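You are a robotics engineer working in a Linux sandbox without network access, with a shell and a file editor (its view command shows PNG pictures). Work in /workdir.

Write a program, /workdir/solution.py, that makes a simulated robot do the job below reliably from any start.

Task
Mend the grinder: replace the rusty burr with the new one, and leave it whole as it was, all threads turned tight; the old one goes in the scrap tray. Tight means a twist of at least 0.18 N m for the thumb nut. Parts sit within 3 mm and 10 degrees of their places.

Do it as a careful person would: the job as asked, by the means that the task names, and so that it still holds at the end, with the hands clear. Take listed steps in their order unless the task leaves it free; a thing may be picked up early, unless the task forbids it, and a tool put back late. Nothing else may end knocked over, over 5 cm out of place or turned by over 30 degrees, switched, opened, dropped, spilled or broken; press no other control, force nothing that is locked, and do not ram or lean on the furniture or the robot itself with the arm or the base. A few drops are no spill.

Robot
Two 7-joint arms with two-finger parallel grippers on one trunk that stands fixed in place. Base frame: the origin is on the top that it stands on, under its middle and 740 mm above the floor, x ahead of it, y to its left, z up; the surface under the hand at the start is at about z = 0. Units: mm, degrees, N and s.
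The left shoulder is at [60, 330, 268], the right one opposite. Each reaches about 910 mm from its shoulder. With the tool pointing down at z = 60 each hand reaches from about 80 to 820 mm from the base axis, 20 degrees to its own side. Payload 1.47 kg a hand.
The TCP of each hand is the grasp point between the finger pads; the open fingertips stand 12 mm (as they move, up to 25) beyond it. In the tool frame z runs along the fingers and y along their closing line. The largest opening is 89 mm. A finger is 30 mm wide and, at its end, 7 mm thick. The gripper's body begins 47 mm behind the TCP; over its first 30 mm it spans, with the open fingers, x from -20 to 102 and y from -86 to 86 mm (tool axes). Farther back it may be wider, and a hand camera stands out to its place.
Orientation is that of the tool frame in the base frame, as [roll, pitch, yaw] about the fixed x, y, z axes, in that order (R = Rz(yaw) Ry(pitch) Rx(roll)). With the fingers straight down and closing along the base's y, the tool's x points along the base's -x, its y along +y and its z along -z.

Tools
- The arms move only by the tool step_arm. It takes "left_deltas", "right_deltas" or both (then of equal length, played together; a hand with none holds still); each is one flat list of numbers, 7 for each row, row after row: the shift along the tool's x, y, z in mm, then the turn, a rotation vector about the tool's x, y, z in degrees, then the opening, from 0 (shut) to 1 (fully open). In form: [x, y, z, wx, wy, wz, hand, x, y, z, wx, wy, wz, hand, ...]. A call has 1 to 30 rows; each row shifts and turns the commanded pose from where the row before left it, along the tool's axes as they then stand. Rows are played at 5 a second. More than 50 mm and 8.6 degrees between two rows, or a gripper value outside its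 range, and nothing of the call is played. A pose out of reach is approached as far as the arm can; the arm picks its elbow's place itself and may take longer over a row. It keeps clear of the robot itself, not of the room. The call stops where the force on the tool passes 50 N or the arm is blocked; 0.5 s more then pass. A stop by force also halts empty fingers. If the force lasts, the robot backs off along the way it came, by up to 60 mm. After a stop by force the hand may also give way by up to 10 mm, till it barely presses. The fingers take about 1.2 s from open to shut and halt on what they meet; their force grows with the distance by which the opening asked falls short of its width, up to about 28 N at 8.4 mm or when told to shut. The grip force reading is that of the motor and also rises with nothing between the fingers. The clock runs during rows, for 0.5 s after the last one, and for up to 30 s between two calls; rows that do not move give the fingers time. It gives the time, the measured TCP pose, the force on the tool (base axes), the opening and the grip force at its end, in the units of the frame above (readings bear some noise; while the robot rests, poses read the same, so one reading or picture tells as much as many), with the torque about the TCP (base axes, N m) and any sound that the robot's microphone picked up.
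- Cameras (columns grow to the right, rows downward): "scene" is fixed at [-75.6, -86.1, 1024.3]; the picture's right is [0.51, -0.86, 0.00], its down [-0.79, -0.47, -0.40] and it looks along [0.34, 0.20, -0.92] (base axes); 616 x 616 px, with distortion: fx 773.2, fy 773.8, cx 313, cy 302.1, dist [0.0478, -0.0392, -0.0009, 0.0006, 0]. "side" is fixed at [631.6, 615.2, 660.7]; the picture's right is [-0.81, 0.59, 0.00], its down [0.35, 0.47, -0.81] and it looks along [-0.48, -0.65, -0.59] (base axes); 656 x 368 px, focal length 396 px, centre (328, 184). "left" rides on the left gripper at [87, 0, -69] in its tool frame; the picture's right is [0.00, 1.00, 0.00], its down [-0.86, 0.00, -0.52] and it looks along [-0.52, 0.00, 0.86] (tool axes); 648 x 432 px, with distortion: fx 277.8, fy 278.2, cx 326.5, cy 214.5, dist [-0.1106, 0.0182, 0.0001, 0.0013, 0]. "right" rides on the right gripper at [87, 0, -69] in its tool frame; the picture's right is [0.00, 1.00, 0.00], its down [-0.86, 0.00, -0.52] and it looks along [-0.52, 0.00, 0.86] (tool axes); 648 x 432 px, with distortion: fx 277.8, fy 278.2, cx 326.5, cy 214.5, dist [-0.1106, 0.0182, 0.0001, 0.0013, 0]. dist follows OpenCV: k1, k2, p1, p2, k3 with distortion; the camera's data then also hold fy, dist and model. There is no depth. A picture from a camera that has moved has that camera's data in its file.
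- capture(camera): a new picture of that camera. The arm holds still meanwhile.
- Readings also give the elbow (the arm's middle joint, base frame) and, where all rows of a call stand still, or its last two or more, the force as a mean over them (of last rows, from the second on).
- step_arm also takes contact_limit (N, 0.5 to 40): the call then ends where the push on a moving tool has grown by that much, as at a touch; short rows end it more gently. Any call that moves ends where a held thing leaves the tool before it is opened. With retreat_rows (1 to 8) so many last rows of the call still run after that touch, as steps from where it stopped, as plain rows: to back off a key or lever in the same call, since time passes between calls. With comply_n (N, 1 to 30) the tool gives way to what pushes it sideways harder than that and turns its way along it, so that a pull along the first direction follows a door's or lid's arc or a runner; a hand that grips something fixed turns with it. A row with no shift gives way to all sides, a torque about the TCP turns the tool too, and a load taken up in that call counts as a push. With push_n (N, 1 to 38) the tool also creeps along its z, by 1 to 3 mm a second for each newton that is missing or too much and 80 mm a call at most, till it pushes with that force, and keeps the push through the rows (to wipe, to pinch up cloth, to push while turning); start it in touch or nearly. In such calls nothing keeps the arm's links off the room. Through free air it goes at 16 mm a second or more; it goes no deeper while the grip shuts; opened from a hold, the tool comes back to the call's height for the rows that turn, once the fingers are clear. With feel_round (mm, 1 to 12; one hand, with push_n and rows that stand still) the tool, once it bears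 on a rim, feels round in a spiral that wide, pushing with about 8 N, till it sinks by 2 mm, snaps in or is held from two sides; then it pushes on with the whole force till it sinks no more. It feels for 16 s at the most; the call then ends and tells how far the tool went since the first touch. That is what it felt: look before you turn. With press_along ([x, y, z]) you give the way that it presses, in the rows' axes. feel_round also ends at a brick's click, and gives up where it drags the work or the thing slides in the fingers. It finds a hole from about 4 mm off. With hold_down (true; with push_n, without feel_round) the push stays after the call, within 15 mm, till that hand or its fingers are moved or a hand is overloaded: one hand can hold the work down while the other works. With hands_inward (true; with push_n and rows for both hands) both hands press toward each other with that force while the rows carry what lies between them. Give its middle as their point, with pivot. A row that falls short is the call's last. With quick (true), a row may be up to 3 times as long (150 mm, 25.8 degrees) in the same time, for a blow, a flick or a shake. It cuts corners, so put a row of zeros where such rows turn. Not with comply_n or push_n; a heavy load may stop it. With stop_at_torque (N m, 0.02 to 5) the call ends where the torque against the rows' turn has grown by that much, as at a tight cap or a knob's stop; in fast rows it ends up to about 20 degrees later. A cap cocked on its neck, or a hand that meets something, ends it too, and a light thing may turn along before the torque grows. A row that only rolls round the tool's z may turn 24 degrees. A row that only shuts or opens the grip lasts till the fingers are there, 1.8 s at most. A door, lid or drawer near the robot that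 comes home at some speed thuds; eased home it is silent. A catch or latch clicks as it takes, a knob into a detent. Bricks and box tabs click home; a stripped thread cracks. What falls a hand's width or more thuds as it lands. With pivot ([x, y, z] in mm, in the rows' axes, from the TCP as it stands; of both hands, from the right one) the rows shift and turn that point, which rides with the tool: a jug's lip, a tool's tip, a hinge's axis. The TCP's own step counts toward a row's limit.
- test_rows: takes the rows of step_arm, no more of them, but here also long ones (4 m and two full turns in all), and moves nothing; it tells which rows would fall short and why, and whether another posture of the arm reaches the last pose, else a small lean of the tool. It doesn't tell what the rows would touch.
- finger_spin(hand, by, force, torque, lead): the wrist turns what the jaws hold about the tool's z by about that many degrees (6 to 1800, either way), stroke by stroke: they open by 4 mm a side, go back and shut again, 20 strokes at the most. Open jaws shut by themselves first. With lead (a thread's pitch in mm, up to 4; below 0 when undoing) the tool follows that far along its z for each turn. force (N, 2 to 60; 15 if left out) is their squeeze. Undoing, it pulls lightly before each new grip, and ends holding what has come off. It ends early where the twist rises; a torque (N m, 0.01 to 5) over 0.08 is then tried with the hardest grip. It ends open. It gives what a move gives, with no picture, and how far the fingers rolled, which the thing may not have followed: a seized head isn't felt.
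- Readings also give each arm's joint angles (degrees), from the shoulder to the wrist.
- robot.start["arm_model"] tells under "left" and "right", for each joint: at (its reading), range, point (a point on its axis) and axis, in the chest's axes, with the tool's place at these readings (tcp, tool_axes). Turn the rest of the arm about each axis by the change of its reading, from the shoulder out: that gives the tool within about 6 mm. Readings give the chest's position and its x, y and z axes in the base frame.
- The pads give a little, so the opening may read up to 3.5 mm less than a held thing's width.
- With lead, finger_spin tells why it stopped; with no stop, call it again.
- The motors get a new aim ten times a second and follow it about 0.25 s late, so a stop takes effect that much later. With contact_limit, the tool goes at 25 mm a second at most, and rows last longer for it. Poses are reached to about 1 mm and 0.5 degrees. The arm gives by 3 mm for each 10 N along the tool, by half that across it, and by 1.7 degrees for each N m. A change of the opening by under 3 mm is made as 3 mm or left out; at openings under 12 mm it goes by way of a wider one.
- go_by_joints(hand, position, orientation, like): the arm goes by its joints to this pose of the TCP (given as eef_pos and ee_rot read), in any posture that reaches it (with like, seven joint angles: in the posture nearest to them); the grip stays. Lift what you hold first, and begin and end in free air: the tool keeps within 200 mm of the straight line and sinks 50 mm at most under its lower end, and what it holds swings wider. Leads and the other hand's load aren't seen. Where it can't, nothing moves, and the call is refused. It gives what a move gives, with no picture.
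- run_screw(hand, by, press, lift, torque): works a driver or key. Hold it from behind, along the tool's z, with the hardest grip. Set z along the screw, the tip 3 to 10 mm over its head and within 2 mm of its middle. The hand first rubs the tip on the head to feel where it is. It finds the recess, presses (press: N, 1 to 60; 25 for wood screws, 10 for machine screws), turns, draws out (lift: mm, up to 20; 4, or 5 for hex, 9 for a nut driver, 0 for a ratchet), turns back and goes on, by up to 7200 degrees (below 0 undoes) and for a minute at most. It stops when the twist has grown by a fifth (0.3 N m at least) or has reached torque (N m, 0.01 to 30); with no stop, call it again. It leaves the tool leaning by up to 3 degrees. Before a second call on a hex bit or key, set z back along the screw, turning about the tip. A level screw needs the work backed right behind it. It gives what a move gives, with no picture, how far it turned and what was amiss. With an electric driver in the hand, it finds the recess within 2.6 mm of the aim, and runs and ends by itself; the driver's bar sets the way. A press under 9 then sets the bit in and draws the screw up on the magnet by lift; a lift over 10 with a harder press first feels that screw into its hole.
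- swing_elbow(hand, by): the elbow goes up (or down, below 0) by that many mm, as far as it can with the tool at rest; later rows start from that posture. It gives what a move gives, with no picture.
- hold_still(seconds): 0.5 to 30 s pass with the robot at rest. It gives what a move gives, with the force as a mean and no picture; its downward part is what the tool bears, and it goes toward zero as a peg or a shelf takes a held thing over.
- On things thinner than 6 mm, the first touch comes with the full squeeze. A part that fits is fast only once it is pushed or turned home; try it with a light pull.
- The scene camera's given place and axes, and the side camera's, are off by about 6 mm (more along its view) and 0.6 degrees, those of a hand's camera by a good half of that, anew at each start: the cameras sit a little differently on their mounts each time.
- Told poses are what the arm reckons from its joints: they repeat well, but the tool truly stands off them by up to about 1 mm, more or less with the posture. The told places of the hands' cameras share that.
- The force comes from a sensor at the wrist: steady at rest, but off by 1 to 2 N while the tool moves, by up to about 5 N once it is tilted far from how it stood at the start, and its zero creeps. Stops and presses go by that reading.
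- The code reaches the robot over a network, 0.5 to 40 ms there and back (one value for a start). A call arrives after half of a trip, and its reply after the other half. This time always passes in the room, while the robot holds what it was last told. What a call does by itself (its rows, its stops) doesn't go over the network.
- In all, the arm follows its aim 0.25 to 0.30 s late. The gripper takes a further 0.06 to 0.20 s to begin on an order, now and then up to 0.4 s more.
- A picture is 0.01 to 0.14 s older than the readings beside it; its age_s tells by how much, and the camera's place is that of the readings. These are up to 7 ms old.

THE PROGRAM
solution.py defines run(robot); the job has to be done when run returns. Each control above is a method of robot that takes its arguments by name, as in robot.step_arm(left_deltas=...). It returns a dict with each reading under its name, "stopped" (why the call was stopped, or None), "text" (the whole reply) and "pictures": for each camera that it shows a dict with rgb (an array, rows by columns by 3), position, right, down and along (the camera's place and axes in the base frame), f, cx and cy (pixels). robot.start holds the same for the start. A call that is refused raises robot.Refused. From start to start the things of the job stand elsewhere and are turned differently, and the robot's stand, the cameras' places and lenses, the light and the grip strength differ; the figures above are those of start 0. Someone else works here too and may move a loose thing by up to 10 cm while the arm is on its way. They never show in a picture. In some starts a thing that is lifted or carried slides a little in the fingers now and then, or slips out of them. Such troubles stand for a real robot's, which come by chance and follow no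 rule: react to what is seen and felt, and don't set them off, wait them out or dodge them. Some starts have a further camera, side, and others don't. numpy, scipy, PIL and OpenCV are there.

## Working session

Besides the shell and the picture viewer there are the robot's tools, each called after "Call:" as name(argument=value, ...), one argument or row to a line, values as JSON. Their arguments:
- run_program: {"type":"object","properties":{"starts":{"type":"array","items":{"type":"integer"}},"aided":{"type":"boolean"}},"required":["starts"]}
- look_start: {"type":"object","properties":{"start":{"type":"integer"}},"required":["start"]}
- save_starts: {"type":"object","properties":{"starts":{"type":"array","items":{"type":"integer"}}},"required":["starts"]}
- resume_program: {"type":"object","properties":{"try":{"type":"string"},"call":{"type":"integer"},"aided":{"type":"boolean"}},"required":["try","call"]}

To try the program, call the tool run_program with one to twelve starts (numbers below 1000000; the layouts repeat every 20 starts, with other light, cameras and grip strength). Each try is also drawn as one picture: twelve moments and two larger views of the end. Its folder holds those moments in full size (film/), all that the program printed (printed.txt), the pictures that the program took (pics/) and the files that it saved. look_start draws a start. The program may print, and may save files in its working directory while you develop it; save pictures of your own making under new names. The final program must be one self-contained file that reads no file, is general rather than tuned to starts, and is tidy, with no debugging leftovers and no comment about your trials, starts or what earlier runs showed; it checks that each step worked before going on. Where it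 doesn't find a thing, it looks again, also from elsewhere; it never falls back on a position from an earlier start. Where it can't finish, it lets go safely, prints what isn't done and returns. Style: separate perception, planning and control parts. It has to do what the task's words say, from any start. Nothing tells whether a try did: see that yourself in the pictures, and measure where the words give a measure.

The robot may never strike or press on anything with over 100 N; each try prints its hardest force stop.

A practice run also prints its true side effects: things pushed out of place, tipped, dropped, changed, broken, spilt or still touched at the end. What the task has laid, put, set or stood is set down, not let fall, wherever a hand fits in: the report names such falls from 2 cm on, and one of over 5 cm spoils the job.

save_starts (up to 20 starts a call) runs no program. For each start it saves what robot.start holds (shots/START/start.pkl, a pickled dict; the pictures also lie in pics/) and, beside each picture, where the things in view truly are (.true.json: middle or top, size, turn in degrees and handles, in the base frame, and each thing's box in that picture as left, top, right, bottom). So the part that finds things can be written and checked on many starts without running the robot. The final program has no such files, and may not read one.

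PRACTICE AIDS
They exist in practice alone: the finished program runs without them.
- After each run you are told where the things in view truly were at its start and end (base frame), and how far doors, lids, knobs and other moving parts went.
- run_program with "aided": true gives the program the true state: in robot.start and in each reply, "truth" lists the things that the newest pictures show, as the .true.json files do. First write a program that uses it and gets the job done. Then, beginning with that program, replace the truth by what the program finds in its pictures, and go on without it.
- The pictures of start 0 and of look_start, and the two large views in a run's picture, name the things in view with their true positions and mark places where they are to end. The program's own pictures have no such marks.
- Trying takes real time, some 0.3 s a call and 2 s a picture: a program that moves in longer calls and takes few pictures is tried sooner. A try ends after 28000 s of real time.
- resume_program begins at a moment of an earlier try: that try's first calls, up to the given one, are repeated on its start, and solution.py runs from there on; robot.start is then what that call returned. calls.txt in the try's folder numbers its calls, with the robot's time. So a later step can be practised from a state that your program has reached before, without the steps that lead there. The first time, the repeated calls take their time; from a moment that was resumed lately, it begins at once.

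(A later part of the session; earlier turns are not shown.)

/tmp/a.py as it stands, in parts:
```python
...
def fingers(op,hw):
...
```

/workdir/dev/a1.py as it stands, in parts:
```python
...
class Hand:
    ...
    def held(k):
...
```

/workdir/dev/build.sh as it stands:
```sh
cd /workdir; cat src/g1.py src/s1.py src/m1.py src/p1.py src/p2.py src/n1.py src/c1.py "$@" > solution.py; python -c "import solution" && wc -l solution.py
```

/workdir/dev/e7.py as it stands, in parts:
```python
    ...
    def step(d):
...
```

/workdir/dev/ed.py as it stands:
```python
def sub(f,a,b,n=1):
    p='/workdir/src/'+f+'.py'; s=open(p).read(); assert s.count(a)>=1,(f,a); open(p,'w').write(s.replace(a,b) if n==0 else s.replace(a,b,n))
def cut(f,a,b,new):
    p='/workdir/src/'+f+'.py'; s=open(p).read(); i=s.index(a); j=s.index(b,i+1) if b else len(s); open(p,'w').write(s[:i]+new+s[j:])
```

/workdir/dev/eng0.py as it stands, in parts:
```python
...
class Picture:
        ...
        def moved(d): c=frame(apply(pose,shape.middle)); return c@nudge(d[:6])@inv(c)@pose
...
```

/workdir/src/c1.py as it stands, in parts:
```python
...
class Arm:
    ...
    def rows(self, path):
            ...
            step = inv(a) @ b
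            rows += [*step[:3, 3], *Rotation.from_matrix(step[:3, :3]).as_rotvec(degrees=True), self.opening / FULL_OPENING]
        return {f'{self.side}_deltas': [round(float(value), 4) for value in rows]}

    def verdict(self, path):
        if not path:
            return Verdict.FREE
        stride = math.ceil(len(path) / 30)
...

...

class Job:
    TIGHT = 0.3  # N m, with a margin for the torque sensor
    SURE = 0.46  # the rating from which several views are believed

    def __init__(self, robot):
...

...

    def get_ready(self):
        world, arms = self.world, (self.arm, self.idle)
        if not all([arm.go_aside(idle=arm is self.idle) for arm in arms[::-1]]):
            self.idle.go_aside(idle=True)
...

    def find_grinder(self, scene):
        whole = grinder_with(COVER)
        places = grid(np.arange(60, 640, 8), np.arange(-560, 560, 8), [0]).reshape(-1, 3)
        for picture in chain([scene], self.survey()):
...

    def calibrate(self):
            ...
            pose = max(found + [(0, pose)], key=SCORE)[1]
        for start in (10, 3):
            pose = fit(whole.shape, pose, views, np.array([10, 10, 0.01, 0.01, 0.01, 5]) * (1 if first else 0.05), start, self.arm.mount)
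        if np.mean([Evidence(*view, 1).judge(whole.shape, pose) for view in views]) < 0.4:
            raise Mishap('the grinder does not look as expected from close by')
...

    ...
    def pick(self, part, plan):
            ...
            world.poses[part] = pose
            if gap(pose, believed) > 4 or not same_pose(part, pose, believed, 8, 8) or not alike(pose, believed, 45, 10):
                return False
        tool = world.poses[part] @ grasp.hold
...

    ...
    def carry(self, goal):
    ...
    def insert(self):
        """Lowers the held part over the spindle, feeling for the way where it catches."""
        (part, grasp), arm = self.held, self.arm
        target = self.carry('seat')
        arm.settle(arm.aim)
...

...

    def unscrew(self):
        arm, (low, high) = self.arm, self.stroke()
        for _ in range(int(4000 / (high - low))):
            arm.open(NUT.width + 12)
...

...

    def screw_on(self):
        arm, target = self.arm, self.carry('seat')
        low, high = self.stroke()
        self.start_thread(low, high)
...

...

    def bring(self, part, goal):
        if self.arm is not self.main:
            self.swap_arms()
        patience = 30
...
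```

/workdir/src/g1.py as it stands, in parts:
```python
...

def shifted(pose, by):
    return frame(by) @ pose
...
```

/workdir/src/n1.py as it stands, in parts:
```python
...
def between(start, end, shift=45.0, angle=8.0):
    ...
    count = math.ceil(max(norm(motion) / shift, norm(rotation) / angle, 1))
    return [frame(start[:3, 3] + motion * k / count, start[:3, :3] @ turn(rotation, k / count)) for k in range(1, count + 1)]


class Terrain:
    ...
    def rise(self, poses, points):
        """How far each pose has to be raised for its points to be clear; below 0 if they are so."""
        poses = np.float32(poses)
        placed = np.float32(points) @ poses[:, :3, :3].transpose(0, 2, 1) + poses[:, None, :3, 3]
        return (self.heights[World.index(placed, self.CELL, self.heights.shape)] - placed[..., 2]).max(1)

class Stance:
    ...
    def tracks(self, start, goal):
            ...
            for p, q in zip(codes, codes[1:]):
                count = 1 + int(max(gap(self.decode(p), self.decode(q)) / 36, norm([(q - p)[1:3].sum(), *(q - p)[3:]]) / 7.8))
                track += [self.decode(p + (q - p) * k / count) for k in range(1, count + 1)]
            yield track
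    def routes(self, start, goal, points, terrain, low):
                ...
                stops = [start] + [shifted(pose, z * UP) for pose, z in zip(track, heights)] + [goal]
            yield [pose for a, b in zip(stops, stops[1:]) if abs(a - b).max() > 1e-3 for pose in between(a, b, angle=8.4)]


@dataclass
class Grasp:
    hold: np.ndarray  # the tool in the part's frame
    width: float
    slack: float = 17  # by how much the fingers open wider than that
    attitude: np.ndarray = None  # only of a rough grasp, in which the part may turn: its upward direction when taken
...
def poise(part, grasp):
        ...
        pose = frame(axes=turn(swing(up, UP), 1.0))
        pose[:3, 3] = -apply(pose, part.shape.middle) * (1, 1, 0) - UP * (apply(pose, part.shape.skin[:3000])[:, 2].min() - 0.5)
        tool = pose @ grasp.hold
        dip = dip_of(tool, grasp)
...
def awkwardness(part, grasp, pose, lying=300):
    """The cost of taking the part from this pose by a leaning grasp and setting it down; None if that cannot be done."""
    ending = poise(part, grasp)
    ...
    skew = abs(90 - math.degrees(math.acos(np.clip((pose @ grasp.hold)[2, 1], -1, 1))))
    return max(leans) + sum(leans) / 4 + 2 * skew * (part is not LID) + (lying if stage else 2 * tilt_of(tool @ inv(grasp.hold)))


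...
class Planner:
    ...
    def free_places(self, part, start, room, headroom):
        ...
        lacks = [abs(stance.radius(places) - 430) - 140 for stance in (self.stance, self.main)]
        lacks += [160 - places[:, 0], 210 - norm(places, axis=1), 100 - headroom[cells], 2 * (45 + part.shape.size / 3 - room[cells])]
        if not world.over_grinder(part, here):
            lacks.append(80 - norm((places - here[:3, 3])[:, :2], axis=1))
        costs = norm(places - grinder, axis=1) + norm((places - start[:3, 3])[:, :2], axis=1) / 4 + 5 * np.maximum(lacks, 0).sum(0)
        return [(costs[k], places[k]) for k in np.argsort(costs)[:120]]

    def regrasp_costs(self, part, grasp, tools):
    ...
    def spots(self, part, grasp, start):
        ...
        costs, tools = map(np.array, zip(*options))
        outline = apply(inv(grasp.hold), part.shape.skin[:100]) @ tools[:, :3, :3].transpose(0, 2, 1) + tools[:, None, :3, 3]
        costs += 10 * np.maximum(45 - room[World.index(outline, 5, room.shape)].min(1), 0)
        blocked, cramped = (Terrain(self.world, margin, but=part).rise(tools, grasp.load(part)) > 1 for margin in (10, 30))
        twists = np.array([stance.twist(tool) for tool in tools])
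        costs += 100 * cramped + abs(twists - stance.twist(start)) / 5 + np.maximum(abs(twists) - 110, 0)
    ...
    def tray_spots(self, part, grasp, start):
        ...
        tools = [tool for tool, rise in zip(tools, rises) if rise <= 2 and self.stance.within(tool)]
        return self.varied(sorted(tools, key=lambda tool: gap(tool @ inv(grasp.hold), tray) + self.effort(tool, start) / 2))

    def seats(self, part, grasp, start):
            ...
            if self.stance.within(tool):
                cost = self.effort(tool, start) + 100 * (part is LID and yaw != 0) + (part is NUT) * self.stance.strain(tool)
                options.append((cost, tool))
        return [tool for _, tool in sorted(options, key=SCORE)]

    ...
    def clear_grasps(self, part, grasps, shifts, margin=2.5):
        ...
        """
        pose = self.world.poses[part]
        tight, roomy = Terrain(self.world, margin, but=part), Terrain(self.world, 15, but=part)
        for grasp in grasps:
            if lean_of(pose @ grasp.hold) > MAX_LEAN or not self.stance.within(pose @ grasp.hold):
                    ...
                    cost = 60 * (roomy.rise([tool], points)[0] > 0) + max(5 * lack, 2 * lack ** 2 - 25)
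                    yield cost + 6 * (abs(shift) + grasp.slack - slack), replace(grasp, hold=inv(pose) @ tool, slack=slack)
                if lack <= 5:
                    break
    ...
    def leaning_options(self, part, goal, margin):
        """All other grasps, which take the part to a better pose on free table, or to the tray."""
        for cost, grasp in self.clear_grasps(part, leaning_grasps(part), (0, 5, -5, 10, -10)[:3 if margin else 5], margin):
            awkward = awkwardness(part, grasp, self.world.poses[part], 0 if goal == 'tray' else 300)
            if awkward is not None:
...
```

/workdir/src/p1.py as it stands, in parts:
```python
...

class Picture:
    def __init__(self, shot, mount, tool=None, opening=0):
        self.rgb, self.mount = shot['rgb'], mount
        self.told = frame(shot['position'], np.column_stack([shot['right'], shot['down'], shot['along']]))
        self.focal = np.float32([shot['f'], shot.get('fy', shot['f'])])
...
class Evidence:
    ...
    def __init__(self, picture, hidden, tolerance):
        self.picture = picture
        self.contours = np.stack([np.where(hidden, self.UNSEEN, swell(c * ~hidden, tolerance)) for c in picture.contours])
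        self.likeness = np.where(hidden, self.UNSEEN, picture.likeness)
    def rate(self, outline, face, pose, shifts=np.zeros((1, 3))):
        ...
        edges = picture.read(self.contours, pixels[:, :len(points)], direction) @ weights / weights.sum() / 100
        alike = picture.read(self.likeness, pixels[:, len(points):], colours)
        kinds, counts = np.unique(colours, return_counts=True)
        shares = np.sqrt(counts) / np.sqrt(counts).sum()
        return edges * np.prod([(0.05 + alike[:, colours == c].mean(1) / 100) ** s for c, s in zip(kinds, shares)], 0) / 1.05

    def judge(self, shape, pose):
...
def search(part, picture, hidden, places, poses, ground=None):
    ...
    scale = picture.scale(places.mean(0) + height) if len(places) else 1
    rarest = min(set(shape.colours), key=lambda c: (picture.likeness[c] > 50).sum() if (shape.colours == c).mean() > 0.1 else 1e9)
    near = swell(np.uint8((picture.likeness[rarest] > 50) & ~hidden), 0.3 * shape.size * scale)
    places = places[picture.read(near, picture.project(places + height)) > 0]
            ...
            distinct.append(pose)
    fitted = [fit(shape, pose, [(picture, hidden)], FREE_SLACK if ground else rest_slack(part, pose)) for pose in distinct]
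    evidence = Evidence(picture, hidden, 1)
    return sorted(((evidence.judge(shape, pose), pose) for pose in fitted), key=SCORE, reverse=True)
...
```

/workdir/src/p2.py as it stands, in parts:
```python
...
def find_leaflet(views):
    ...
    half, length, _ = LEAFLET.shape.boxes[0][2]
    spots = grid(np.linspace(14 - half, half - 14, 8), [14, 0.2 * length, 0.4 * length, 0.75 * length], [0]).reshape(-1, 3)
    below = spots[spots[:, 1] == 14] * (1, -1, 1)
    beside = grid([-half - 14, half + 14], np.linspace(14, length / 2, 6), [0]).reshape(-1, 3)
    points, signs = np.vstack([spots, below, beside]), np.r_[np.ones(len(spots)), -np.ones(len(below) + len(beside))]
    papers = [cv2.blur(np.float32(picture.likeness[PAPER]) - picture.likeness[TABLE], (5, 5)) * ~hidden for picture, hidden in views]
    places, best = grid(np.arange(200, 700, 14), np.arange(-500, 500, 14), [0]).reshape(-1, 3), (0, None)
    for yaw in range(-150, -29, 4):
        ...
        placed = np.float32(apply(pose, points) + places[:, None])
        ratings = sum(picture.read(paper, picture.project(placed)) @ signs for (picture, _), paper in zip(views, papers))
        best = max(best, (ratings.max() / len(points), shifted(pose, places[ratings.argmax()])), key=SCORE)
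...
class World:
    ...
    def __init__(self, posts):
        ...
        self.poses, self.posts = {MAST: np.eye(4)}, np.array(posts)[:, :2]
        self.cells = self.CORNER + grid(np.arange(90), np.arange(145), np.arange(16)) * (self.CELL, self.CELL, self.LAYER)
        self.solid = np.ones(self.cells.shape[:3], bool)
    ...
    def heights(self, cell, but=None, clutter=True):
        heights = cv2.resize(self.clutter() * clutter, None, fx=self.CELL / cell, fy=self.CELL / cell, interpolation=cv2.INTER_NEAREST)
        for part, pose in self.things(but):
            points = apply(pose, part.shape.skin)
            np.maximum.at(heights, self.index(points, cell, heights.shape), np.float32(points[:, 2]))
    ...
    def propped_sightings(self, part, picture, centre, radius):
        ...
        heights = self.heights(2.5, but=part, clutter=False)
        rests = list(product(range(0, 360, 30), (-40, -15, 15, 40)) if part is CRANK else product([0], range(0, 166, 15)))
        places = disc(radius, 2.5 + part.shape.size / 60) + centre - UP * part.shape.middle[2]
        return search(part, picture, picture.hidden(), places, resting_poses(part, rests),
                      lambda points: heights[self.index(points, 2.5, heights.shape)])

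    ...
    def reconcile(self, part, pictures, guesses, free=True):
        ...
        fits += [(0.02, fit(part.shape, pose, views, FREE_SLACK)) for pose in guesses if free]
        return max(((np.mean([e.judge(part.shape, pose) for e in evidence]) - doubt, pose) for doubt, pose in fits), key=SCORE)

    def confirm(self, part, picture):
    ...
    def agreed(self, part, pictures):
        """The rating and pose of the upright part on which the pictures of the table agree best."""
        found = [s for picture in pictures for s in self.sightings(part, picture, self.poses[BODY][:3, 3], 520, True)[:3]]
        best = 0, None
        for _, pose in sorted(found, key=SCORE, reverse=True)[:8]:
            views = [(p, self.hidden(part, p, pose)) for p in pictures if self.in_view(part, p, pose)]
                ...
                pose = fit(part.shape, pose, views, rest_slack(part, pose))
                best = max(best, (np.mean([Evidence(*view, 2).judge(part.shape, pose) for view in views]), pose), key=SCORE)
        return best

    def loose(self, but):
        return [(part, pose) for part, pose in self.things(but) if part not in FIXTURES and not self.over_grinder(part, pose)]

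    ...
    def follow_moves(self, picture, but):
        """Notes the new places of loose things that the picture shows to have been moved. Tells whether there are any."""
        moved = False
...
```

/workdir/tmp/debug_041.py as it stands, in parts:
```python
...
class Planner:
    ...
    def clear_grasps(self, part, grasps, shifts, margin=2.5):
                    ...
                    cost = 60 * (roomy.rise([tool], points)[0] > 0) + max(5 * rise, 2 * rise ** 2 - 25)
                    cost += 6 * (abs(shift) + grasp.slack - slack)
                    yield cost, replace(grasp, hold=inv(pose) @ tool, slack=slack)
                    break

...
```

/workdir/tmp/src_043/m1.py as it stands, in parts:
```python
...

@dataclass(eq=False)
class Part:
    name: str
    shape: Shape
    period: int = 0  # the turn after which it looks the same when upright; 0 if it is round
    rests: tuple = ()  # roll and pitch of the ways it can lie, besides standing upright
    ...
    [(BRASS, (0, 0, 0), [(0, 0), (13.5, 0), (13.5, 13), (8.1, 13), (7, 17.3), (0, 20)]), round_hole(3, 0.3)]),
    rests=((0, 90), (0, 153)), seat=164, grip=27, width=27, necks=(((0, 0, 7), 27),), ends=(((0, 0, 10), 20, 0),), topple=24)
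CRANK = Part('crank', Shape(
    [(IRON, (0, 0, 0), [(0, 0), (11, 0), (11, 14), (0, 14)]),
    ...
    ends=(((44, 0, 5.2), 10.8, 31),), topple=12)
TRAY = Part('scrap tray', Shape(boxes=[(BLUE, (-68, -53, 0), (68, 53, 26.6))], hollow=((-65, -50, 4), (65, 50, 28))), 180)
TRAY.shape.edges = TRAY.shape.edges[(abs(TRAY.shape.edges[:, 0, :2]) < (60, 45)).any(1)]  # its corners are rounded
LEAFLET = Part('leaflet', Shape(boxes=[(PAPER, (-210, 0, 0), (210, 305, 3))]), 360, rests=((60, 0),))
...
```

```bash
cd /workdir; python - <<'E'
exec(open('/workdir/dev/ed.py').read())
sub('m1',"necks=(((0, 0, 7), 27),), ends=(((0, 0, 10), 20, 0),), topple=24)","necks=(((0, 0, 7), 27),),\n    ends=(((0, 0, 10), 20, 0),), topple=24)")
sub('m1',"TRAY = Part('scrap tray', Shape(boxes=[","TRAY = Part('scrap tray', Shape(\n    boxes=[")
sub('m1',"@dataclass(eq=False)\nclass Part:\n","@dataclass(eq=False)\nclass Part:\n    \"\"\"A thing's shape, and how it lies and can be grasped. Its frame is at the middle of its foot.\"\"\"\n\n")
sub('p1',"class Picture:\n","class Picture:\n    \"\"\"A camera's shot with its geometry; for a hand camera, also with the pixels that the fingers cover.\"\"\"\n\n")
sub('p1',"np.stack([np.where(hidden, self.UNSEEN, swell(c * ~hidden, tolerance)) for c in picture.contours])","np.where(hidden, self.UNSEEN, [swell(c * ~hidden, tolerance) for c in picture.contours])")
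sub('p1',"""        alike = picture.read(self.likeness, pixels[:, len(points):], colours)
""","""        likeness = picture.read(self.likeness, pixels[:, len(points):], colours)
""")
sub('p1',"""        return edges * np.prod([(0.05 + alike[:, colours == c].mean(1) / 100) ** s for c, s in zip(kinds, shares)], 0) / 1.05
""","""        matches = [(0.05 + likeness[:, colours == c].mean(1) / 100) ** share for c, share in zip(kinds, shares)]
        return edges * np.prod(matches, 0) / 1.05
""")
sub('p1',"""    rarest = min(set(shape.colours), key=lambda c: (picture.likeness[c] > 50).sum() if (shape.colours == c).mean() > 0.1 else 1e9)
""","""    main_colours = [c for c in set(shape.colours) if (shape.colours == c).mean() > 0.1]
    rarest = min(main_colours, key=lambda c: (picture.likeness[c] > 50).sum())
""")
sub('p1',"""    fitted = [fit(shape, pose, [(picture, hidden)], FREE_SLACK if ground else rest_slack(part, pose)) for pose in distinct]
""","""    views = [(picture, hidden)]
    fitted = [fit(shape, pose, views, FREE_SLACK if ground else rest_slack(part, pose)) for pose in distinct]
""")
sub('p2',"""    spots = grid(np.linspace(14 - half, half - 14, 8), [14, 0.2 * length, 0.4 * length, 0.75 * length], [0]).reshape(-1, 3)
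""","""    lines = 14, 0.2 * length, 0.4 * length, 0.75 * length
    spots = grid(np.linspace(14 - half, half - 14, 8), lines, [0]).reshape(-1, 3)
""")
sub('p2',"""    papers = [cv2.blur(np.float32(picture.likeness[PAPER]) - picture.likeness[TABLE], (5, 5)) * ~hidden for picture, hidden in views]
""","""    papers = [(picture, cv2.blur(np.float32(picture.likeness[PAPER]) - picture.likeness[TABLE], (5, 5)) * ~hidden)
              for picture, hidden in views]
""")
sub('p2',"for (picture, _), paper in zip(views, papers))","for picture, paper in papers)")
sub('p2',"grid(np.arange(90), np.arange(145), np.arange(16)) * (self.CELL, self.CELL, self.LAYER)","grid(range(90), range(145), range(16)) * (self.CELL, self.CELL, self.LAYER)")
sub('p2',"""        heights = cv2.resize(self.clutter() * clutter, None, fx=self.CELL / cell, fy=self.CELL / cell, interpolation=cv2.INTER_NEAREST)
""","""        \"\"\"A map of the heights of all things but one, with cells of that size.\"\"\"
        zoom = self.CELL / cell
        heights = cv2.resize(self.clutter() * clutter, None, fx=zoom, fy=zoom, interpolation=cv2.INTER_NEAREST)
""")
sub('p2',"""        rests = list(product(range(0, 360, 30), (-40, -15, 15, 40)) if part is CRANK else product([0], range(0, 166, 15)))
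""","""        rolls, pitches = (range(0, 360, 30), (-40, -15, 15, 40)) if part is CRANK else ([0], range(0, 166, 15))
""")
sub('p2',"places, resting_poses(part, rests),\n                      lambda","places, resting_poses(part, list(product(rolls, pitches))),\n                      lambda")
sub('p2',"""        return max(((np.mean([e.judge(part.shape, pose) for e in evidence]) - doubt, pose) for doubt, pose in fits), key=SCORE)
""","""        rated = [(np.mean([e.judge(part.shape, pose) for e in evidence]) - doubt, pose) for doubt, pose in fits]
        return max(rated, key=SCORE)
""")
sub('p2',"""        found = [s for picture in pictures for s in self.sightings(part, picture, self.poses[BODY][:3, 3], 520, True)[:3]]
        best = 0, None
""","""        centre, best = self.poses[BODY][:3, 3], (0, None)
        found = [s for picture in pictures for s in self.sightings(part, picture, centre, 520, upright_only=True)[:3]]
""")
sub('p2',"""                best = max(best, (np.mean([Evidence(*view, 2).judge(part.shape, pose) for view in views]), pose), key=SCORE)
""","""                rating = np.mean([Evidence(*view, 2).judge(part.shape, pose) for view in views])
                best = max(best, (rating, pose), key=SCORE)
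""")
sub('p2',"for part, pose in self.things(but) if part not in FIXTURES","for part, pose in self.things(but)\n                if part not in FIXTURES")
sub('p2',"Notes the new places of loose things that the picture shows to have been moved. Tells whether there are any.","Notes the new places of loose things that the picture shows to have moved. Tells whether there are any.")
sub('n1',"turn(rotation, k / count)) for k in range(1, count + 1)]","turn(rotation, k / count))\n            for k in range(1, count + 1)]")
sub('n1',"""                count = 1 + int(max(gap(self.decode(p), self.decode(q)) / 36, norm([(q - p)[1:3].sum(), *(q - p)[3:]]) / 7.8))
""","""                turning = norm([(q - p)[1:3].sum(), *(q - p)[3:]])
                count = 1 + int(max(gap(self.decode(p), self.decode(q)) / 36, turning / 7.8))
""")
sub('n1',"""            yield [pose for a, b in zip(stops, stops[1:]) if abs(a - b).max() > 1e-3 for pose in between(a, b, angle=8.4)]
""","""            legs = [(a, b) for a, b in zip(stops, stops[1:]) if abs(a - b).max() > 1e-3]
            yield [pose for a, b in legs for pose in between(a, b, angle=8.4)]
""")
sub('n1',"""        pose[:3, 3] = -apply(pose, part.shape.middle) * (1, 1, 0) - UP * (apply(pose, part.shape.skin[:3000])[:, 2].min() - 0.5)
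""","""        lowest = apply(pose, part.shape.skin[:3000])[:, 2].min() - 0.5
        pose[:3, 3] = -apply(pose, part.shape.middle) * (1, 1, 0) - UP * lowest
""")
sub('n1',"The cost of taking the part from this pose by a leaning grasp and setting it down; None if that cannot be done.","The cost of taking the part from this pose by a leaning grasp and setting it down; None if that can't be done.")
sub('n1',"""    return max(leans) + sum(leans) / 4 + 2 * skew * (part is not LID) + (lying if stage else 2 * tilt_of(tool @ inv(grasp.hold)))
""","""    outcome = lying if stage else 2 * tilt_of(tool @ inv(grasp.hold))
    return max(leans) + sum(leans) / 4 + 2 * skew * (part is not LID) + outcome
""")
sub('n1',"""100 - headroom[cells], 2 * (45 + part.shape.size / 3 - room[cells])]
""","""100 - headroom[cells],
                  2 * (45 + part.shape.size / 3 - room[cells])]
""")
sub('n1',"""        costs = norm(places - grinder, axis=1) + norm((places - start[:3, 3])[:, :2], axis=1) / 4 + 5 * np.maximum(lacks, 0).sum(0)
""","""        costs = norm(places - grinder, axis=1) + norm((places - start[:3, 3])[:, :2], axis=1) / 4
        costs += 5 * np.maximum(lacks, 0).sum(0)
""")
sub('g1',"def shifted(pose, by):",'''def apply_each(poses, points):
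    return points @ poses[:, :3, :3].transpose(0, 2, 1) + poses[:, None, :3, 3]


def shifted(pose, by):''')
sub('n1',"""        poses = np.float32(poses)
        placed = np.float32(points) @ poses[:, :3, :3].transpose(0, 2, 1) + poses[:, None, :3, 3]
""","""        placed = apply_each(np.float32(poses), np.float32(points))
""")
sub('n1',"apply(inv(grasp.hold), part.shape.skin[:100]) @ tools[:, :3, :3].transpose(0, 2, 1) + tools[:, None, :3, 3]","apply_each(tools @ inv(grasp.hold), part.shape.skin[:100])")
sub('n1',"grasp.load(part)) > 1 for margin in (10, 30))","grasp.load(part)) > 1\n                            for margin in (10, 30))")
sub('n1',"""        return self.varied(sorted(tools, key=lambda tool: gap(tool @ inv(grasp.hold), tray) + self.effort(tool, start) / 2))
""","""        tools.sort(key=lambda tool: gap(tool @ inv(grasp.hold), tray) + self.effort(tool, start) / 2)
        return self.varied(tools)
""")
sub('n1',"""                cost = self.effort(tool, start) + 100 * (part is LID and yaw != 0) + (part is NUT) * self.stance.strain(tool)
                options.append((cost, tool))
""","""                cost = self.stance.strain(tool) if part is NUT else 100 * (part is LID and yaw != 0)
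                options.append((cost + self.effort(tool, start), tool))
""")
sub('n1',"""                    yield cost + 6 * (abs(shift) + grasp.slack - slack), replace(grasp, hold=inv(pose) @ tool, slack=slack)
""","""                    cost += 6 * (abs(shift) + grasp.slack - slack)
                    yield cost, replace(grasp, hold=inv(pose) @ tool, slack=slack)
""")
sub('n1',"""        for cost, grasp in self.clear_grasps(part, leaning_grasps(part), (0, 5, -5, 10, -10)[:3 if margin else 5], margin):
""","""        shifts = (0, 5, -5) if margin else (0, 5, -5, 10, -10)
        for cost, grasp in self.clear_grasps(part, leaning_grasps(part), shifts, margin):
""")
sub('n1',"@dataclass\nclass Grasp:\n","@dataclass\nclass Grasp:\n    \"\"\"A way to hold a part.\"\"\"\n\n")
sub('c1',"""            rows += [*step[:3, 3], *Rotation.from_matrix(step[:3, :3]).as_rotvec(degrees=True), self.opening / FULL_OPENING]
""","""            rotation = Rotation.from_matrix(step[:3, :3]).as_rotvec(degrees=True)
            rows += [*step[:3, 3], *rotation, self.opening / FULL_OPENING]
""")
sub('c1',"""        for start in (10, 3):
            pose = fit(whole.shape, pose, views, np.array([10, 10, 0.01, 0.01, 0.01, 5]) * (1 if first else 0.05), start, self.arm.mount)
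""","""        slack = np.array([10, 10, 0.01, 0.01, 0.01, 5]) * (1 if first else 0.05)
        for start in (10, 3):
            pose = fit(whole.shape, pose, views, slack, start, self.arm.mount)
""")
sub('c1',"""            if gap(pose, believed) > 4 or not same_pose(part, pose, believed, 8, 8) or not alike(pose, believed, 45, 10):
""","""            if gap(pose, believed) > 4 or not (same_pose(part, pose, believed, 8, 8) and alike(pose, believed, 45, 10)):
""")
sub('c1',"""        pose = self.world.poses[part]
        return {'aside': not self.world.over_grinder(part, pose), 'tray': self.world.in_tray(part, pose), 'seat': False}[goal]
""","""        \"\"\"Whether the part lies where it should; a seat counts only once the hand has felt it home.\"\"\"
        pose = self.world.poses[part]
        if goal == 'tray':
            return self.world.in_tray(part, pose)
        return goal == 'aside' and not self.world.over_grinder(part, pose)
""")
sub('c1',"        (part, grasp), arm = self.held, self.arm\n        target = self.carry('seat')","        part, arm = self.held[0], self.arm\n        target = self.carry('seat')")
sub('c1',"class Job:\n","class Job:\n    \"\"\"Takes each part to its goal in turn: 'aside' on the table, into the 'tray', or to its 'seat' in the grinder.\"\"\"\n\n")
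sub('c1',"    def verdict(self, path):\n","    def verdict(self, path):\n        \"\"\"Asks the robot, without moving, whether the arm can follow the path.\"\"\"\n")
sub('c1',"    def get_ready(self):\n","    def get_ready(self):\n        \"\"\"Clears the view, finds the grinder, chooses the arm for it and maps what stands around.\"\"\"\n")
sub('c1',"    def find_grinder(self, scene):\n","    def find_grinder(self, scene):\n        \"\"\"Seeks the grinder in the scene picture, and failing that with the hand camera.\"\"\"\n")
sub('c1',"    def screw_on(self):\n","    def screw_on(self):\n        \"\"\"Carries the held nut to the spindle and turns it down, stroke by stroke, till it is tight.\"\"\"\n")
sub('c1',"    def unscrew(self):\n","    def unscrew(self):\n        \"\"\"Turns the held nut up, stroke by stroke, till it comes away in the fingers.\"\"\"\n")
sub('c1',"    def bring(self, part, goal):\n","    def bring(self, part, goal):\n        \"\"\"Gets the part to its goal, seeking it anew after each mishap.\"\"\"\n")
E
bash dev/build.sh; awk 'length>120{print FILENAME":"FNR": "$0}' src/{g1,s1,m1,p1,p2,n1,c1}.py; bash dev/build.sh dev/tail.py
```

```text
1955 solution.py
2032 solution.py
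```

Call:
run_program(
  starts=[213,214,215,216,217,218,219,220,221,223,242,262],
)

```text
start 213: the program ran to its end; ended at 450 s after 345 calls; force stops 0; side effects: none; picture: runs/048_start213/film.png
truly, at the start (base frame, mm): new burr middle [335.0, 76.0, 28.0], turned -46.0 degrees; hopper lid middle [220.0, 70.0, 132.0], turned -90.0 degrees; grinder crank middle [220.0, 29.0, 170.0], turned -90.0 degrees; thumb nut middle [220.0, 70.0, 174.0], turned -90.0 degrees; scrap tray top [270.0, -240.0, 4.0], turned -90.0 degrees; scrap tray middle [270.0, -240.0, 14.0], turned -90.0 degrees; grinder leaflet middle [521.0, 17.0, 133.0], turned -78.0 degrees; grounds drawer middle [205.0, 70.0, 24.0], slid to 0.0 (shut 0.0, open 60.0)
truly, at the end (base frame, mm): new burr middle [220.0, 70.0, 94.0], turned -1.0 degrees; hopper lid middle [220.0, 70.0, 132.0], turned -90.0 degrees; grinder crank middle [218.0, 30.0, 170.0], turned -93.0 degrees; thumb nut middle [220.0, 70.0, 174.0], turned -31.0 degrees; rusty burr middle [269.0, -237.0, 32.0], turned -121.0 degrees; scrap tray top [270.0, -240.0, 4.0], turned -90.0 degrees; scrap tray middle [270.0, -240.0, 14.0], turned -90.0 degrees; grinder leaflet middle [521.0, 17.0, 133.0], turned -78.0 degrees; grounds drawer middle [205.0, 70.0, 24.0], slid to 0.0 (shut 0.0, open 60.0)
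truly, parts that move: grounds drawer slides from 0 (shut) to 60 (open) mm: 0 at the start, 0 to 0 on the way, 0 at the end
Done: the new burr is in, the thumb nut is tight and the rusty burr is in the scrap tray.
t 450 real 676 cpu 36 pics 21 tests 102

start 214: the program ran to its end; ended at 498 s after 361 calls; force stops 0; side effects: none; picture: runs/048_start214/film.png
truly, at the start (base frame, mm): new burr middle [228.0, -32.0, 28.0], turned -147.0 degrees; hopper lid middle [270.0, 120.0, 132.0], turned -90.0 degrees; grinder crank middle [270.0, 79.0, 170.0], turned -90.0 degrees; thumb nut middle [270.0, 120.0, 174.0], turned -90.0 degrees; scrap tray top [320.0, -190.0, 4.0], turned -90.0 degrees; grinder leaflet middle [529.0, 166.0, 133.0], turned -78.0 degrees; grounds drawer middle [255.0, 120.0, 24.0], slid to 0.0 (shut 0.0, open 60.0); scrap tray middle [320.0, -190.0, 14.0], turned -90.0 degrees
truly, at the end (base frame, mm): new burr middle [270.0, 120.0, 94.0], turned 180.0 degrees; hopper lid middle [270.0, 121.0, 132.0], turned -88.0 degrees; grinder crank middle [268.0, 80.0, 170.0], turned -93.0 degrees; thumb nut middle [270.0, 120.0, 174.0], turned -31.0 degrees; rusty burr middle [320.0, -189.0, 32.0], turned -150.0 degrees; scrap tray top [320.0, -190.0, 4.0], turned -90.0 degrees; scrap tray middle [320.0, -190.0, 14.0], turned -90.0 degrees; grounds drawer middle [255.0, 120.0, 24.0], slid to 0.0 (shut 0.0, open 60.0)
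truly, parts that move: grounds drawer slides from 0 (shut) to 60 (open) mm: 0 at the start, 0 to 0 on the way, 0 at the end
Done: the new burr is in, the thumb nut is tight and the rusty burr is in the scrap tray.
t 498 real 761 cpu 38 pics 21 tests 103

start 215: the program ran to its end; ended at 466 s after 355 calls; force stops 0; side effects: none; picture: runs/048_start215/film.png
truly, at the start (base frame, mm): new burr middle [152.0, -15.0, 28.0], turned -64.0 degrees; hopper lid middle [270.0, 120.0, 132.0], turned -90.0 degrees; grinder crank middle [270.0, 79.0, 170.0], turned -90.0 degrees; thumb nut middle [270.0, 120.0, 174.0], turned -90.0 degrees; scrap tray top [320.0, -190.0, 4.0], turned -90.0 degrees; grounds drawer middle [255.0, 120.0, 24.0], slid to 0.0 (shut 0.0, open 60.0)
truly, at the end (base frame, mm): new burr middle [270.0, 120.0, 94.0], turned -90.0 degrees; hopper lid middle [270.0, 119.0, 132.0], turned -90.0 degrees; grinder crank middle [268.0, 80.0, 170.0], turned -93.0 degrees; thumb nut middle [270.0, 120.0, 174.0], turned -166.0 degrees; rusty burr middle [323.0, -188.0, 32.0], turned -120.0 degrees; scrap tray top [320.0, -190.0, 4.0], turned -90.0 degrees; scrap tray middle [320.0, -190.0, 14.0], turned -90.0 degrees; grounds drawer middle [255.0, 120.0, 24.0], slid to 0.0 (shut 0.0, open 60.0)
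truly, parts that move: grounds drawer slides from 0 (shut) to 60 (open) mm: 0 at the start, 0 to 0 on the way, 0 at the end
Done: the new burr is in, the thumb nut is tight and the rusty burr is in the scrap tray.
t 466 real 712 cpu 39 pics 21 tests 102

start 216: the program ran to its end; ended at 471 s after 362 calls; force stops 0; side effects: none; picture: runs/048_start216/film.png
truly, at the start (base frame, mm): new burr middle [362.0, -42.0, 28.0], turned 75.0 degrees; hopper lid middle [270.0, 120.0, 132.0], turned -90.0 degrees; grinder crank middle [270.0, 79.0, 170.0], turned -90.0 degrees; thumb nut middle [270.0, 120.0, 174.0], turned -90.0 degrees; scrap tray top [211.0, -43.0, 4.0], turned 61.0 degrees; grinder leaflet middle [583.0, 28.0, 133.0], turned -106.0 degrees; grounds drawer middle [255.0, 120.0, 24.0], slid to 0.0 (shut 0.0, open 60.0)
truly, at the end (base frame, mm): new burr middle [270.0, 120.0, 94.0], turned 90.0 degrees; hopper lid middle [270.0, 121.0, 132.0], turned -90.0 degrees; grinder crank middle [268.0, 80.0, 170.0], turned -93.0 degrees; thumb nut middle [270.0, 120.0, 174.0], turned -166.0 degrees; rusty burr middle [212.0, -41.0, 32.0], turned -119.0 degrees; scrap tray top [211.0, -43.0, 4.0], turned 61.0 degrees; scrap tray middle [211.0, -43.0, 14.0], turned 61.0 degrees; grounds drawer middle [255.0, 120.0, 24.0], slid to 0.0 (shut 0.0, open 60.0); grinder leaflet middle [583.0, 28.0, 133.0], turned -106.0 degrees
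truly, parts that move: grounds drawer slides from 0 (shut) to 60 (open) mm: 0 at the start, 0 to 0 on the way, 0 at the end
Done: the new burr is in, the thumb nut is tight and the rusty burr is in the scrap tray.
t 470 real 707 cpu 38 pics 21 tests 102

start 217: the program ran to its end; ended at 500 s after 371 calls; force stops 0; side effects: none; picture: runs/048_start217/film.png
truly, at the start (base frame, mm): new burr middle [246.0, 11.0, 28.0], turned 124.0 degrees; hopper lid middle [270.0, 170.0, 132.0], turned -90.0 degrees; grinder crank middle [270.0, 129.0, 170.0], turned -90.0 degrees; thumb nut middle [270.0, 170.0, 174.0], turned -90.0 degrees; scrap tray top [320.0, -140.0, 4.0], turned -90.0 degrees; scrap tray middle [320.0, -140.0, 14.0], turned -90.0 degrees; grinder leaflet middle [508.0, 306.0, 133.0], turned -92.0 degrees; grounds drawer middle [255.0, 170.0, 24.0], slid to 0.0 (shut 0.0, open 60.0)
truly, at the end (base frame, mm): new burr middle [270.0, 170.0, 94.0], turned 90.0 degrees; hopper lid middle [270.0, 171.0, 132.0], turned -97.0 degrees; grinder crank middle [271.0, 130.0, 170.0], turned -89.0 degrees; thumb nut middle [270.0, 170.0, 174.0], turned -120.0 degrees; rusty burr middle [322.0, -139.0, 32.0], turned -120.0 degrees; scrap tray top [320.0, -140.0, 4.0], turned -90.0 degrees; scrap tray middle [320.0, -140.0, 14.0], turned -90.0 degrees; grinder leaflet middle [508.0, 306.0, 133.0], turned -92.0 degrees; grounds drawer middle [255.0, 170.0, 24.0], slid to 0.0 (shut 0.0, open 60.0)
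truly, parts that move: grounds drawer slides from 0 (shut) to 60 (open) mm: 0 at the start, 0 to 0 on the way, 0 at the end
lid: it slipped from the fingers
Done: the new burr is in, the thumb nut is tight and the rusty burr is in the scrap tray.
t 500 real 737 cpu 43 pics 26 tests 110

start 218: the program ran to its end; ended at 579 s after 425 calls; force stops 0; side effects: none; picture: runs/048_start218/film.png
truly, at the start (base frame, mm): new burr middle [174.0, -20.0, 28.0], turned -84.0 degrees; hopper lid middle [220.0, 120.0, 132.0], turned -90.0 degrees; grinder crank middle [220.0, 79.0, 170.0], turned -90.0 degrees; thumb nut middle [220.0, 120.0, 174.0], turned -90.0 degrees; scrap tray top [323.0, -83.0, 4.0], turned 63.0 degrees; grounds drawer middle [205.0, 120.0, 24.0], slid to 0.0 (shut 0.0, open 60.0); grinder leaflet middle [572.0, 69.0, 133.0], turned -87.0 degrees
truly, at the end (base frame, mm): new burr middle [220.0, 120.0, 94.0], turned -90.0 degrees; hopper lid middle [220.0, 119.0, 132.0], turned -90.0 degrees; grinder crank middle [218.0, 80.0, 170.0], turned -93.0 degrees; thumb nut middle [220.0, 120.0, 174.0], turned -28.0 degrees; rusty burr middle [323.0, -82.0, 32.0], turned -58.0 degrees; scrap tray top [323.0, -83.0, 4.0], turned 63.0 degrees; scrap tray middle [323.0, -83.0, 14.0], turned 63.0 degrees; grinder leaflet middle [572.0, 69.0, 133.0], turned -87.0 degrees; grounds drawer middle [205.0, 120.0, 24.0], slid to 0.0 (shut 0.0, open 60.0)
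truly, parts that move: grounds drawer slides from 0 (shut) to 60 (open) mm: 0 at the start, 0 to 0 on the way, 0 at the end
rusty burr: it slipped from the fingers
lid: it is not where it was
lid: it slipped from the fingers
Done: the new burr is in, the thumb nut is tight and the rusty burr is in the scrap tray.
t 579 real 863 cpu 53 pics 36 tests 125

start 219: the program ran to its end; ended at 503 s after 363 calls; force stops 0; side effects: none; picture: runs/048_start219/film.png
truly, at the start (base frame, mm): new burr middle [105.0, -11.0, 28.0], turned 27.0 degrees; hopper lid middle [220.0, 120.0, 132.0], turned -90.0 degrees; grinder crank middle [220.0, 79.0, 170.0], turned -90.0 degrees; thumb nut middle [220.0, 120.0, 174.0], turned -90.0 degrees; scrap tray top [259.0, -122.0, 4.0], turned -21.0 degrees; grinder leaflet middle [507.0, 255.0, 133.0], turned -110.0 degrees; grounds drawer middle [205.0, 120.0, 24.0], slid to 0.0 (shut 0.0, open 60.0); scrap tray middle [259.0, -122.0, 14.0], turned -21.0 degrees
truly, at the end (base frame, mm): new burr middle [220.0, 120.0, 94.0], turned 0.0 degrees; hopper lid middle [221.0, 120.0, 132.0], turned -90.0 degrees; grinder crank middle [218.0, 80.0, 170.0], turned -93.0 degrees; thumb nut middle [220.0, 120.0, 174.0], turned -72.0 degrees; rusty burr middle [262.0, -119.0, 32.0], turned -111.0 degrees; scrap tray top [259.0, -122.0, 4.0], turned -21.0 degrees; scrap tray middle [259.0, -122.0, 14.0], turned -21.0 degrees; grounds drawer middle [205.0, 120.0, 24.0], slid to 0.0 (shut 0.0, open 60.0)
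truly, parts that move: grounds drawer slides from 0 (shut) to 60 (open) mm: 0 at the start, 0 to 0 on the way, 0 at the end
Done: the new burr is in, the thumb nut is tight and the rusty burr is in the scrap tray.
t 503 real 749 cpu 42 pics 25 tests 106

start 220: the program ran to its end; ended at 511 s after 383 calls; force stops 0; side effects: none; picture: runs/048_start220/film.png
truly, at the start (base frame, mm): new burr middle [150.0, -14.0, 28.0], turned 39.0 degrees; hopper lid middle [270.0, 120.0, 132.0], turned -90.0 degrees; grinder crank middle [270.0, 79.0, 170.0], turned -90.0 degrees; thumb nut middle [270.0, 120.0, 174.0], turned -90.0 degrees; scrap tray top [251.0, -123.0, 4.0], turned 88.0 degrees; grinder leaflet middle [534.0, 61.0, 133.0], turned -101.0 degrees
truly, at the end (base frame, mm): new burr middle [270.0, 120.0, 94.0], turned 0.0 degrees; hopper lid middle [270.0, 119.0, 132.0], turned -90.0 degrees; grinder crank middle [268.0, 80.0, 170.0], turned -93.0 degrees; thumb nut middle [270.0, 120.0, 174.0], turned -33.0 degrees; rusty burr middle [256.0, -120.0, 32.0], turned -98.0 degrees; scrap tray top [251.0, -123.0, 4.0], turned 88.0 degrees; scrap tray middle [251.0, -123.0, 14.0], turned 88.0 degrees; grounds drawer middle [255.0, 120.0, 24.0], slid to 0.0 (shut 0.0, open 60.0); grinder leaflet middle [534.0, 61.0, 133.0], turned -101.0 degrees
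truly, parts that move: grounds drawer slides from 0 (shut) to 60 (open) mm: 0 at the start, 0 to 0 on the way, 0 at the end
new burr: it is not where it was
Done: the new burr is in, the thumb nut is tight and the rusty burr is in the scrap tray.
t 511 real 756 cpu 46 pics 27 tests 111

start 221: the program ran to its end; ended at 512 s after 395 calls; force stops 0; side effects: none; picture: runs/048_start221/film.png
truly, at the start (base frame, mm): new burr middle [200.0, -36.0, 28.0], turned 90.0 degrees; hopper lid middle [170.0, 120.0, 132.0], turned -90.0 degrees; grinder crank middle [170.0, 79.0, 170.0], turned -90.0 degrees; thumb nut middle [170.0, 120.0, 174.0], turned -90.0 degrees; scrap tray top [220.0, -190.0, 4.0], turned -90.0 degrees; grinder leaflet middle [488.0, 35.0, 133.0], turned -100.0 degrees; grounds drawer middle [155.0, 120.0, 24.0], slid to 0.0 (shut 0.0, open 60.0)
truly, at the end (base frame, mm): new burr middle [170.0, 120.0, 94.0], turned 90.0 degrees; hopper lid middle [169.0, 120.0, 132.0], turned -90.0 degrees; grinder crank middle [168.0, 80.0, 170.0], turned -93.0 degrees; thumb nut middle [170.0, 120.0, 174.0], turned -153.0 degrees; rusty burr middle [221.0, -187.0, 32.0], turned -90.0 degrees; scrap tray top [220.0, -190.0, 4.0], turned -90.0 degrees; scrap tray middle [220.0, -190.0, 14.0], turned -90.0 degrees; grinder leaflet middle [488.0, 35.0, 133.0], turned -100.0 degrees; grounds drawer middle [155.0, 120.0, 24.0], slid to 0.0 (shut 0.0, open 60.0); clay dish middle [560.0, 650.0, 19.0], turned -90.0 degrees
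truly, parts that move: grounds drawer slides from 0 (shut) to 60 (open) mm: 0 at the start, 0 to 0 on the way, 0 at the end
thumb nut: the fingers closed to 0 mm instead of 27
Done: the new burr is in, the thumb nut is tight and the rusty burr is in the scrap tray.
t 512 real 727 cpu 40 pics 26 tests 109

start 223: the program ran to its end; ended at 502 s after 386 calls; force stops 0; side effects: none; picture: runs/048_start223/film.png
truly, at the start (base frame, mm): new burr middle [345.0, -3.0, 28.0], turned 38.0 degrees; hopper lid middle [270.0, 120.0, 132.0], turned -90.0 degrees; grinder crank middle [270.0, 79.0, 170.0], turned -90.0 degrees; thumb nut middle [270.0, 120.0, 174.0], turned -90.0 degrees; scrap tray top [209.0, -38.0, 4.0], turned 20.0 degrees; grounds drawer middle [255.0, 120.0, 24.0], slid to 0.0 (shut 0.0, open 60.0); scrap tray middle [209.0, -38.0, 14.0], turned 20.0 degrees; grinder leaflet middle [612.0, 162.0, 133.0], turned -87.0 degrees
truly, at the end (base frame, mm): new burr middle [270.0, 120.0, 94.0], turned 89.0 degrees; hopper lid middle [269.0, 120.0, 132.0], turned -91.0 degrees; grinder crank middle [271.0, 80.0, 170.0], turned -90.0 degrees; thumb nut middle [270.0, 120.0, 174.0], turned -167.0 degrees; rusty burr middle [208.0, -35.0, 32.0], turned -100.0 degrees; scrap tray top [209.0, -38.0, 4.0], turned 20.0 degrees; scrap tray middle [209.0, -38.0, 14.0], turned 20.0 degrees; grounds drawer middle [255.0, 120.0, 24.0], slid to 0.0 (shut 0.0, open 60.0)
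truly, parts that move: grounds drawer slides from 0 (shut) to 60 (open) mm: 0 at the start, 0 to 0 on the way, 0 at the end
rusty burr: it slipped from the fingers
Done: the new burr is in, the thumb nut is tight and the rusty burr is in the scrap tray.
t 502 real 716 cpu 40 pics 23 tests 108

start 242: the program ran to its end; ended at 562 s after 434 calls; force stops 0; side effects: none; picture: runs/048_start242/film.png
truly, at the start (base frame, mm): new burr middle [87.0, 222.0, 28.0], turned 141.0 degrees; hopper lid middle [220.0, 270.0, 132.0], turned -90.0 degrees; grinder crank middle [220.0, 229.0, 170.0], turned -90.0 degrees; thumb nut middle [220.0, 270.0, 174.0], turned -90.0 degrees; scrap tray top [270.0, -40.0, 4.0], turned -90.0 degrees; grounds drawer middle [205.0, 270.0, 24.0], slid to 0.0 (shut 0.0, open 60.0); scrap tray middle [270.0, -40.0, 14.0], turned -90.0 degrees
truly, at the end (base frame, mm): new burr middle [220.0, 270.0, 94.0], turned 90.0 degrees; hopper lid middle [221.0, 270.0, 132.0], turned -90.0 degrees; grinder crank middle [218.0, 230.0, 170.0], turned -93.0 degrees; thumb nut middle [220.0, 270.0, 174.0], turned -70.0 degrees; rusty burr middle [271.0, -38.0, 32.0], turned -120.0 degrees; scrap tray top [270.0, -40.0, 4.0], turned -90.0 degrees; scrap tray middle [270.0, -40.0, 14.0], turned -90.0 degrees; grounds drawer middle [205.0, 270.0, 24.0], slid to 0.0 (shut 0.0, open 60.0)
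truly, parts that move: grounds drawer slides from 0 (shut) to 60 (open) mm: 0 at the start, 0 to 0 on the way, 0 at the end
Done: the new burr is in, the thumb nut is tight and the rusty burr is in the scrap tray.
t 562 real 795 cpu 40 pics 24 tests 114

start 262: the program ran to its end; ended at 558 s after 432 calls; force stops 0; side effects: none; picture: runs/048_start262/film.png
truly, at the start (base frame, mm): new burr middle [87.0, 222.0, 28.0], turned 141.0 degrees; hopper lid middle [220.0, 270.0, 132.0], turned -90.0 degrees; grinder crank middle [220.0, 229.0, 170.0], turned -90.0 degrees; thumb nut middle [220.0, 270.0, 174.0], turned -90.0 degrees; scrap tray top [270.0, -40.0, 4.0], turned -90.0 degrees
truly, at the end (base frame, mm): new burr middle [220.0, 270.0, 94.0], turned 89.0 degrees; hopper lid middle [220.0, 271.0, 132.0], turned -90.0 degrees; grinder crank middle [218.0, 230.0, 170.0], turned -93.0 degrees; thumb nut middle [220.0, 270.0, 174.0], turned -68.0 degrees; rusty burr middle [270.0, -38.0, 32.0], turned -120.0 degrees; scrap tray top [270.0, -40.0, 4.0], turned -90.0 degrees; scrap tray middle [270.0, -40.0, 14.0], turned -90.0 degrees; grounds drawer middle [205.0, 270.0, 24.0], slid to 0.0 (shut 0.0, open 60.0)
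truly, parts that move: grounds drawer slides from 0 (shut) to 60 (open) mm: 0 at the start, 0 to 0 on the way, 0 at the end
Done: the new burr is in, the thumb nut is tight and the rusty burr is in the scrap tray.
t 558 real 817 cpu 41 pics 24 tests 113
```

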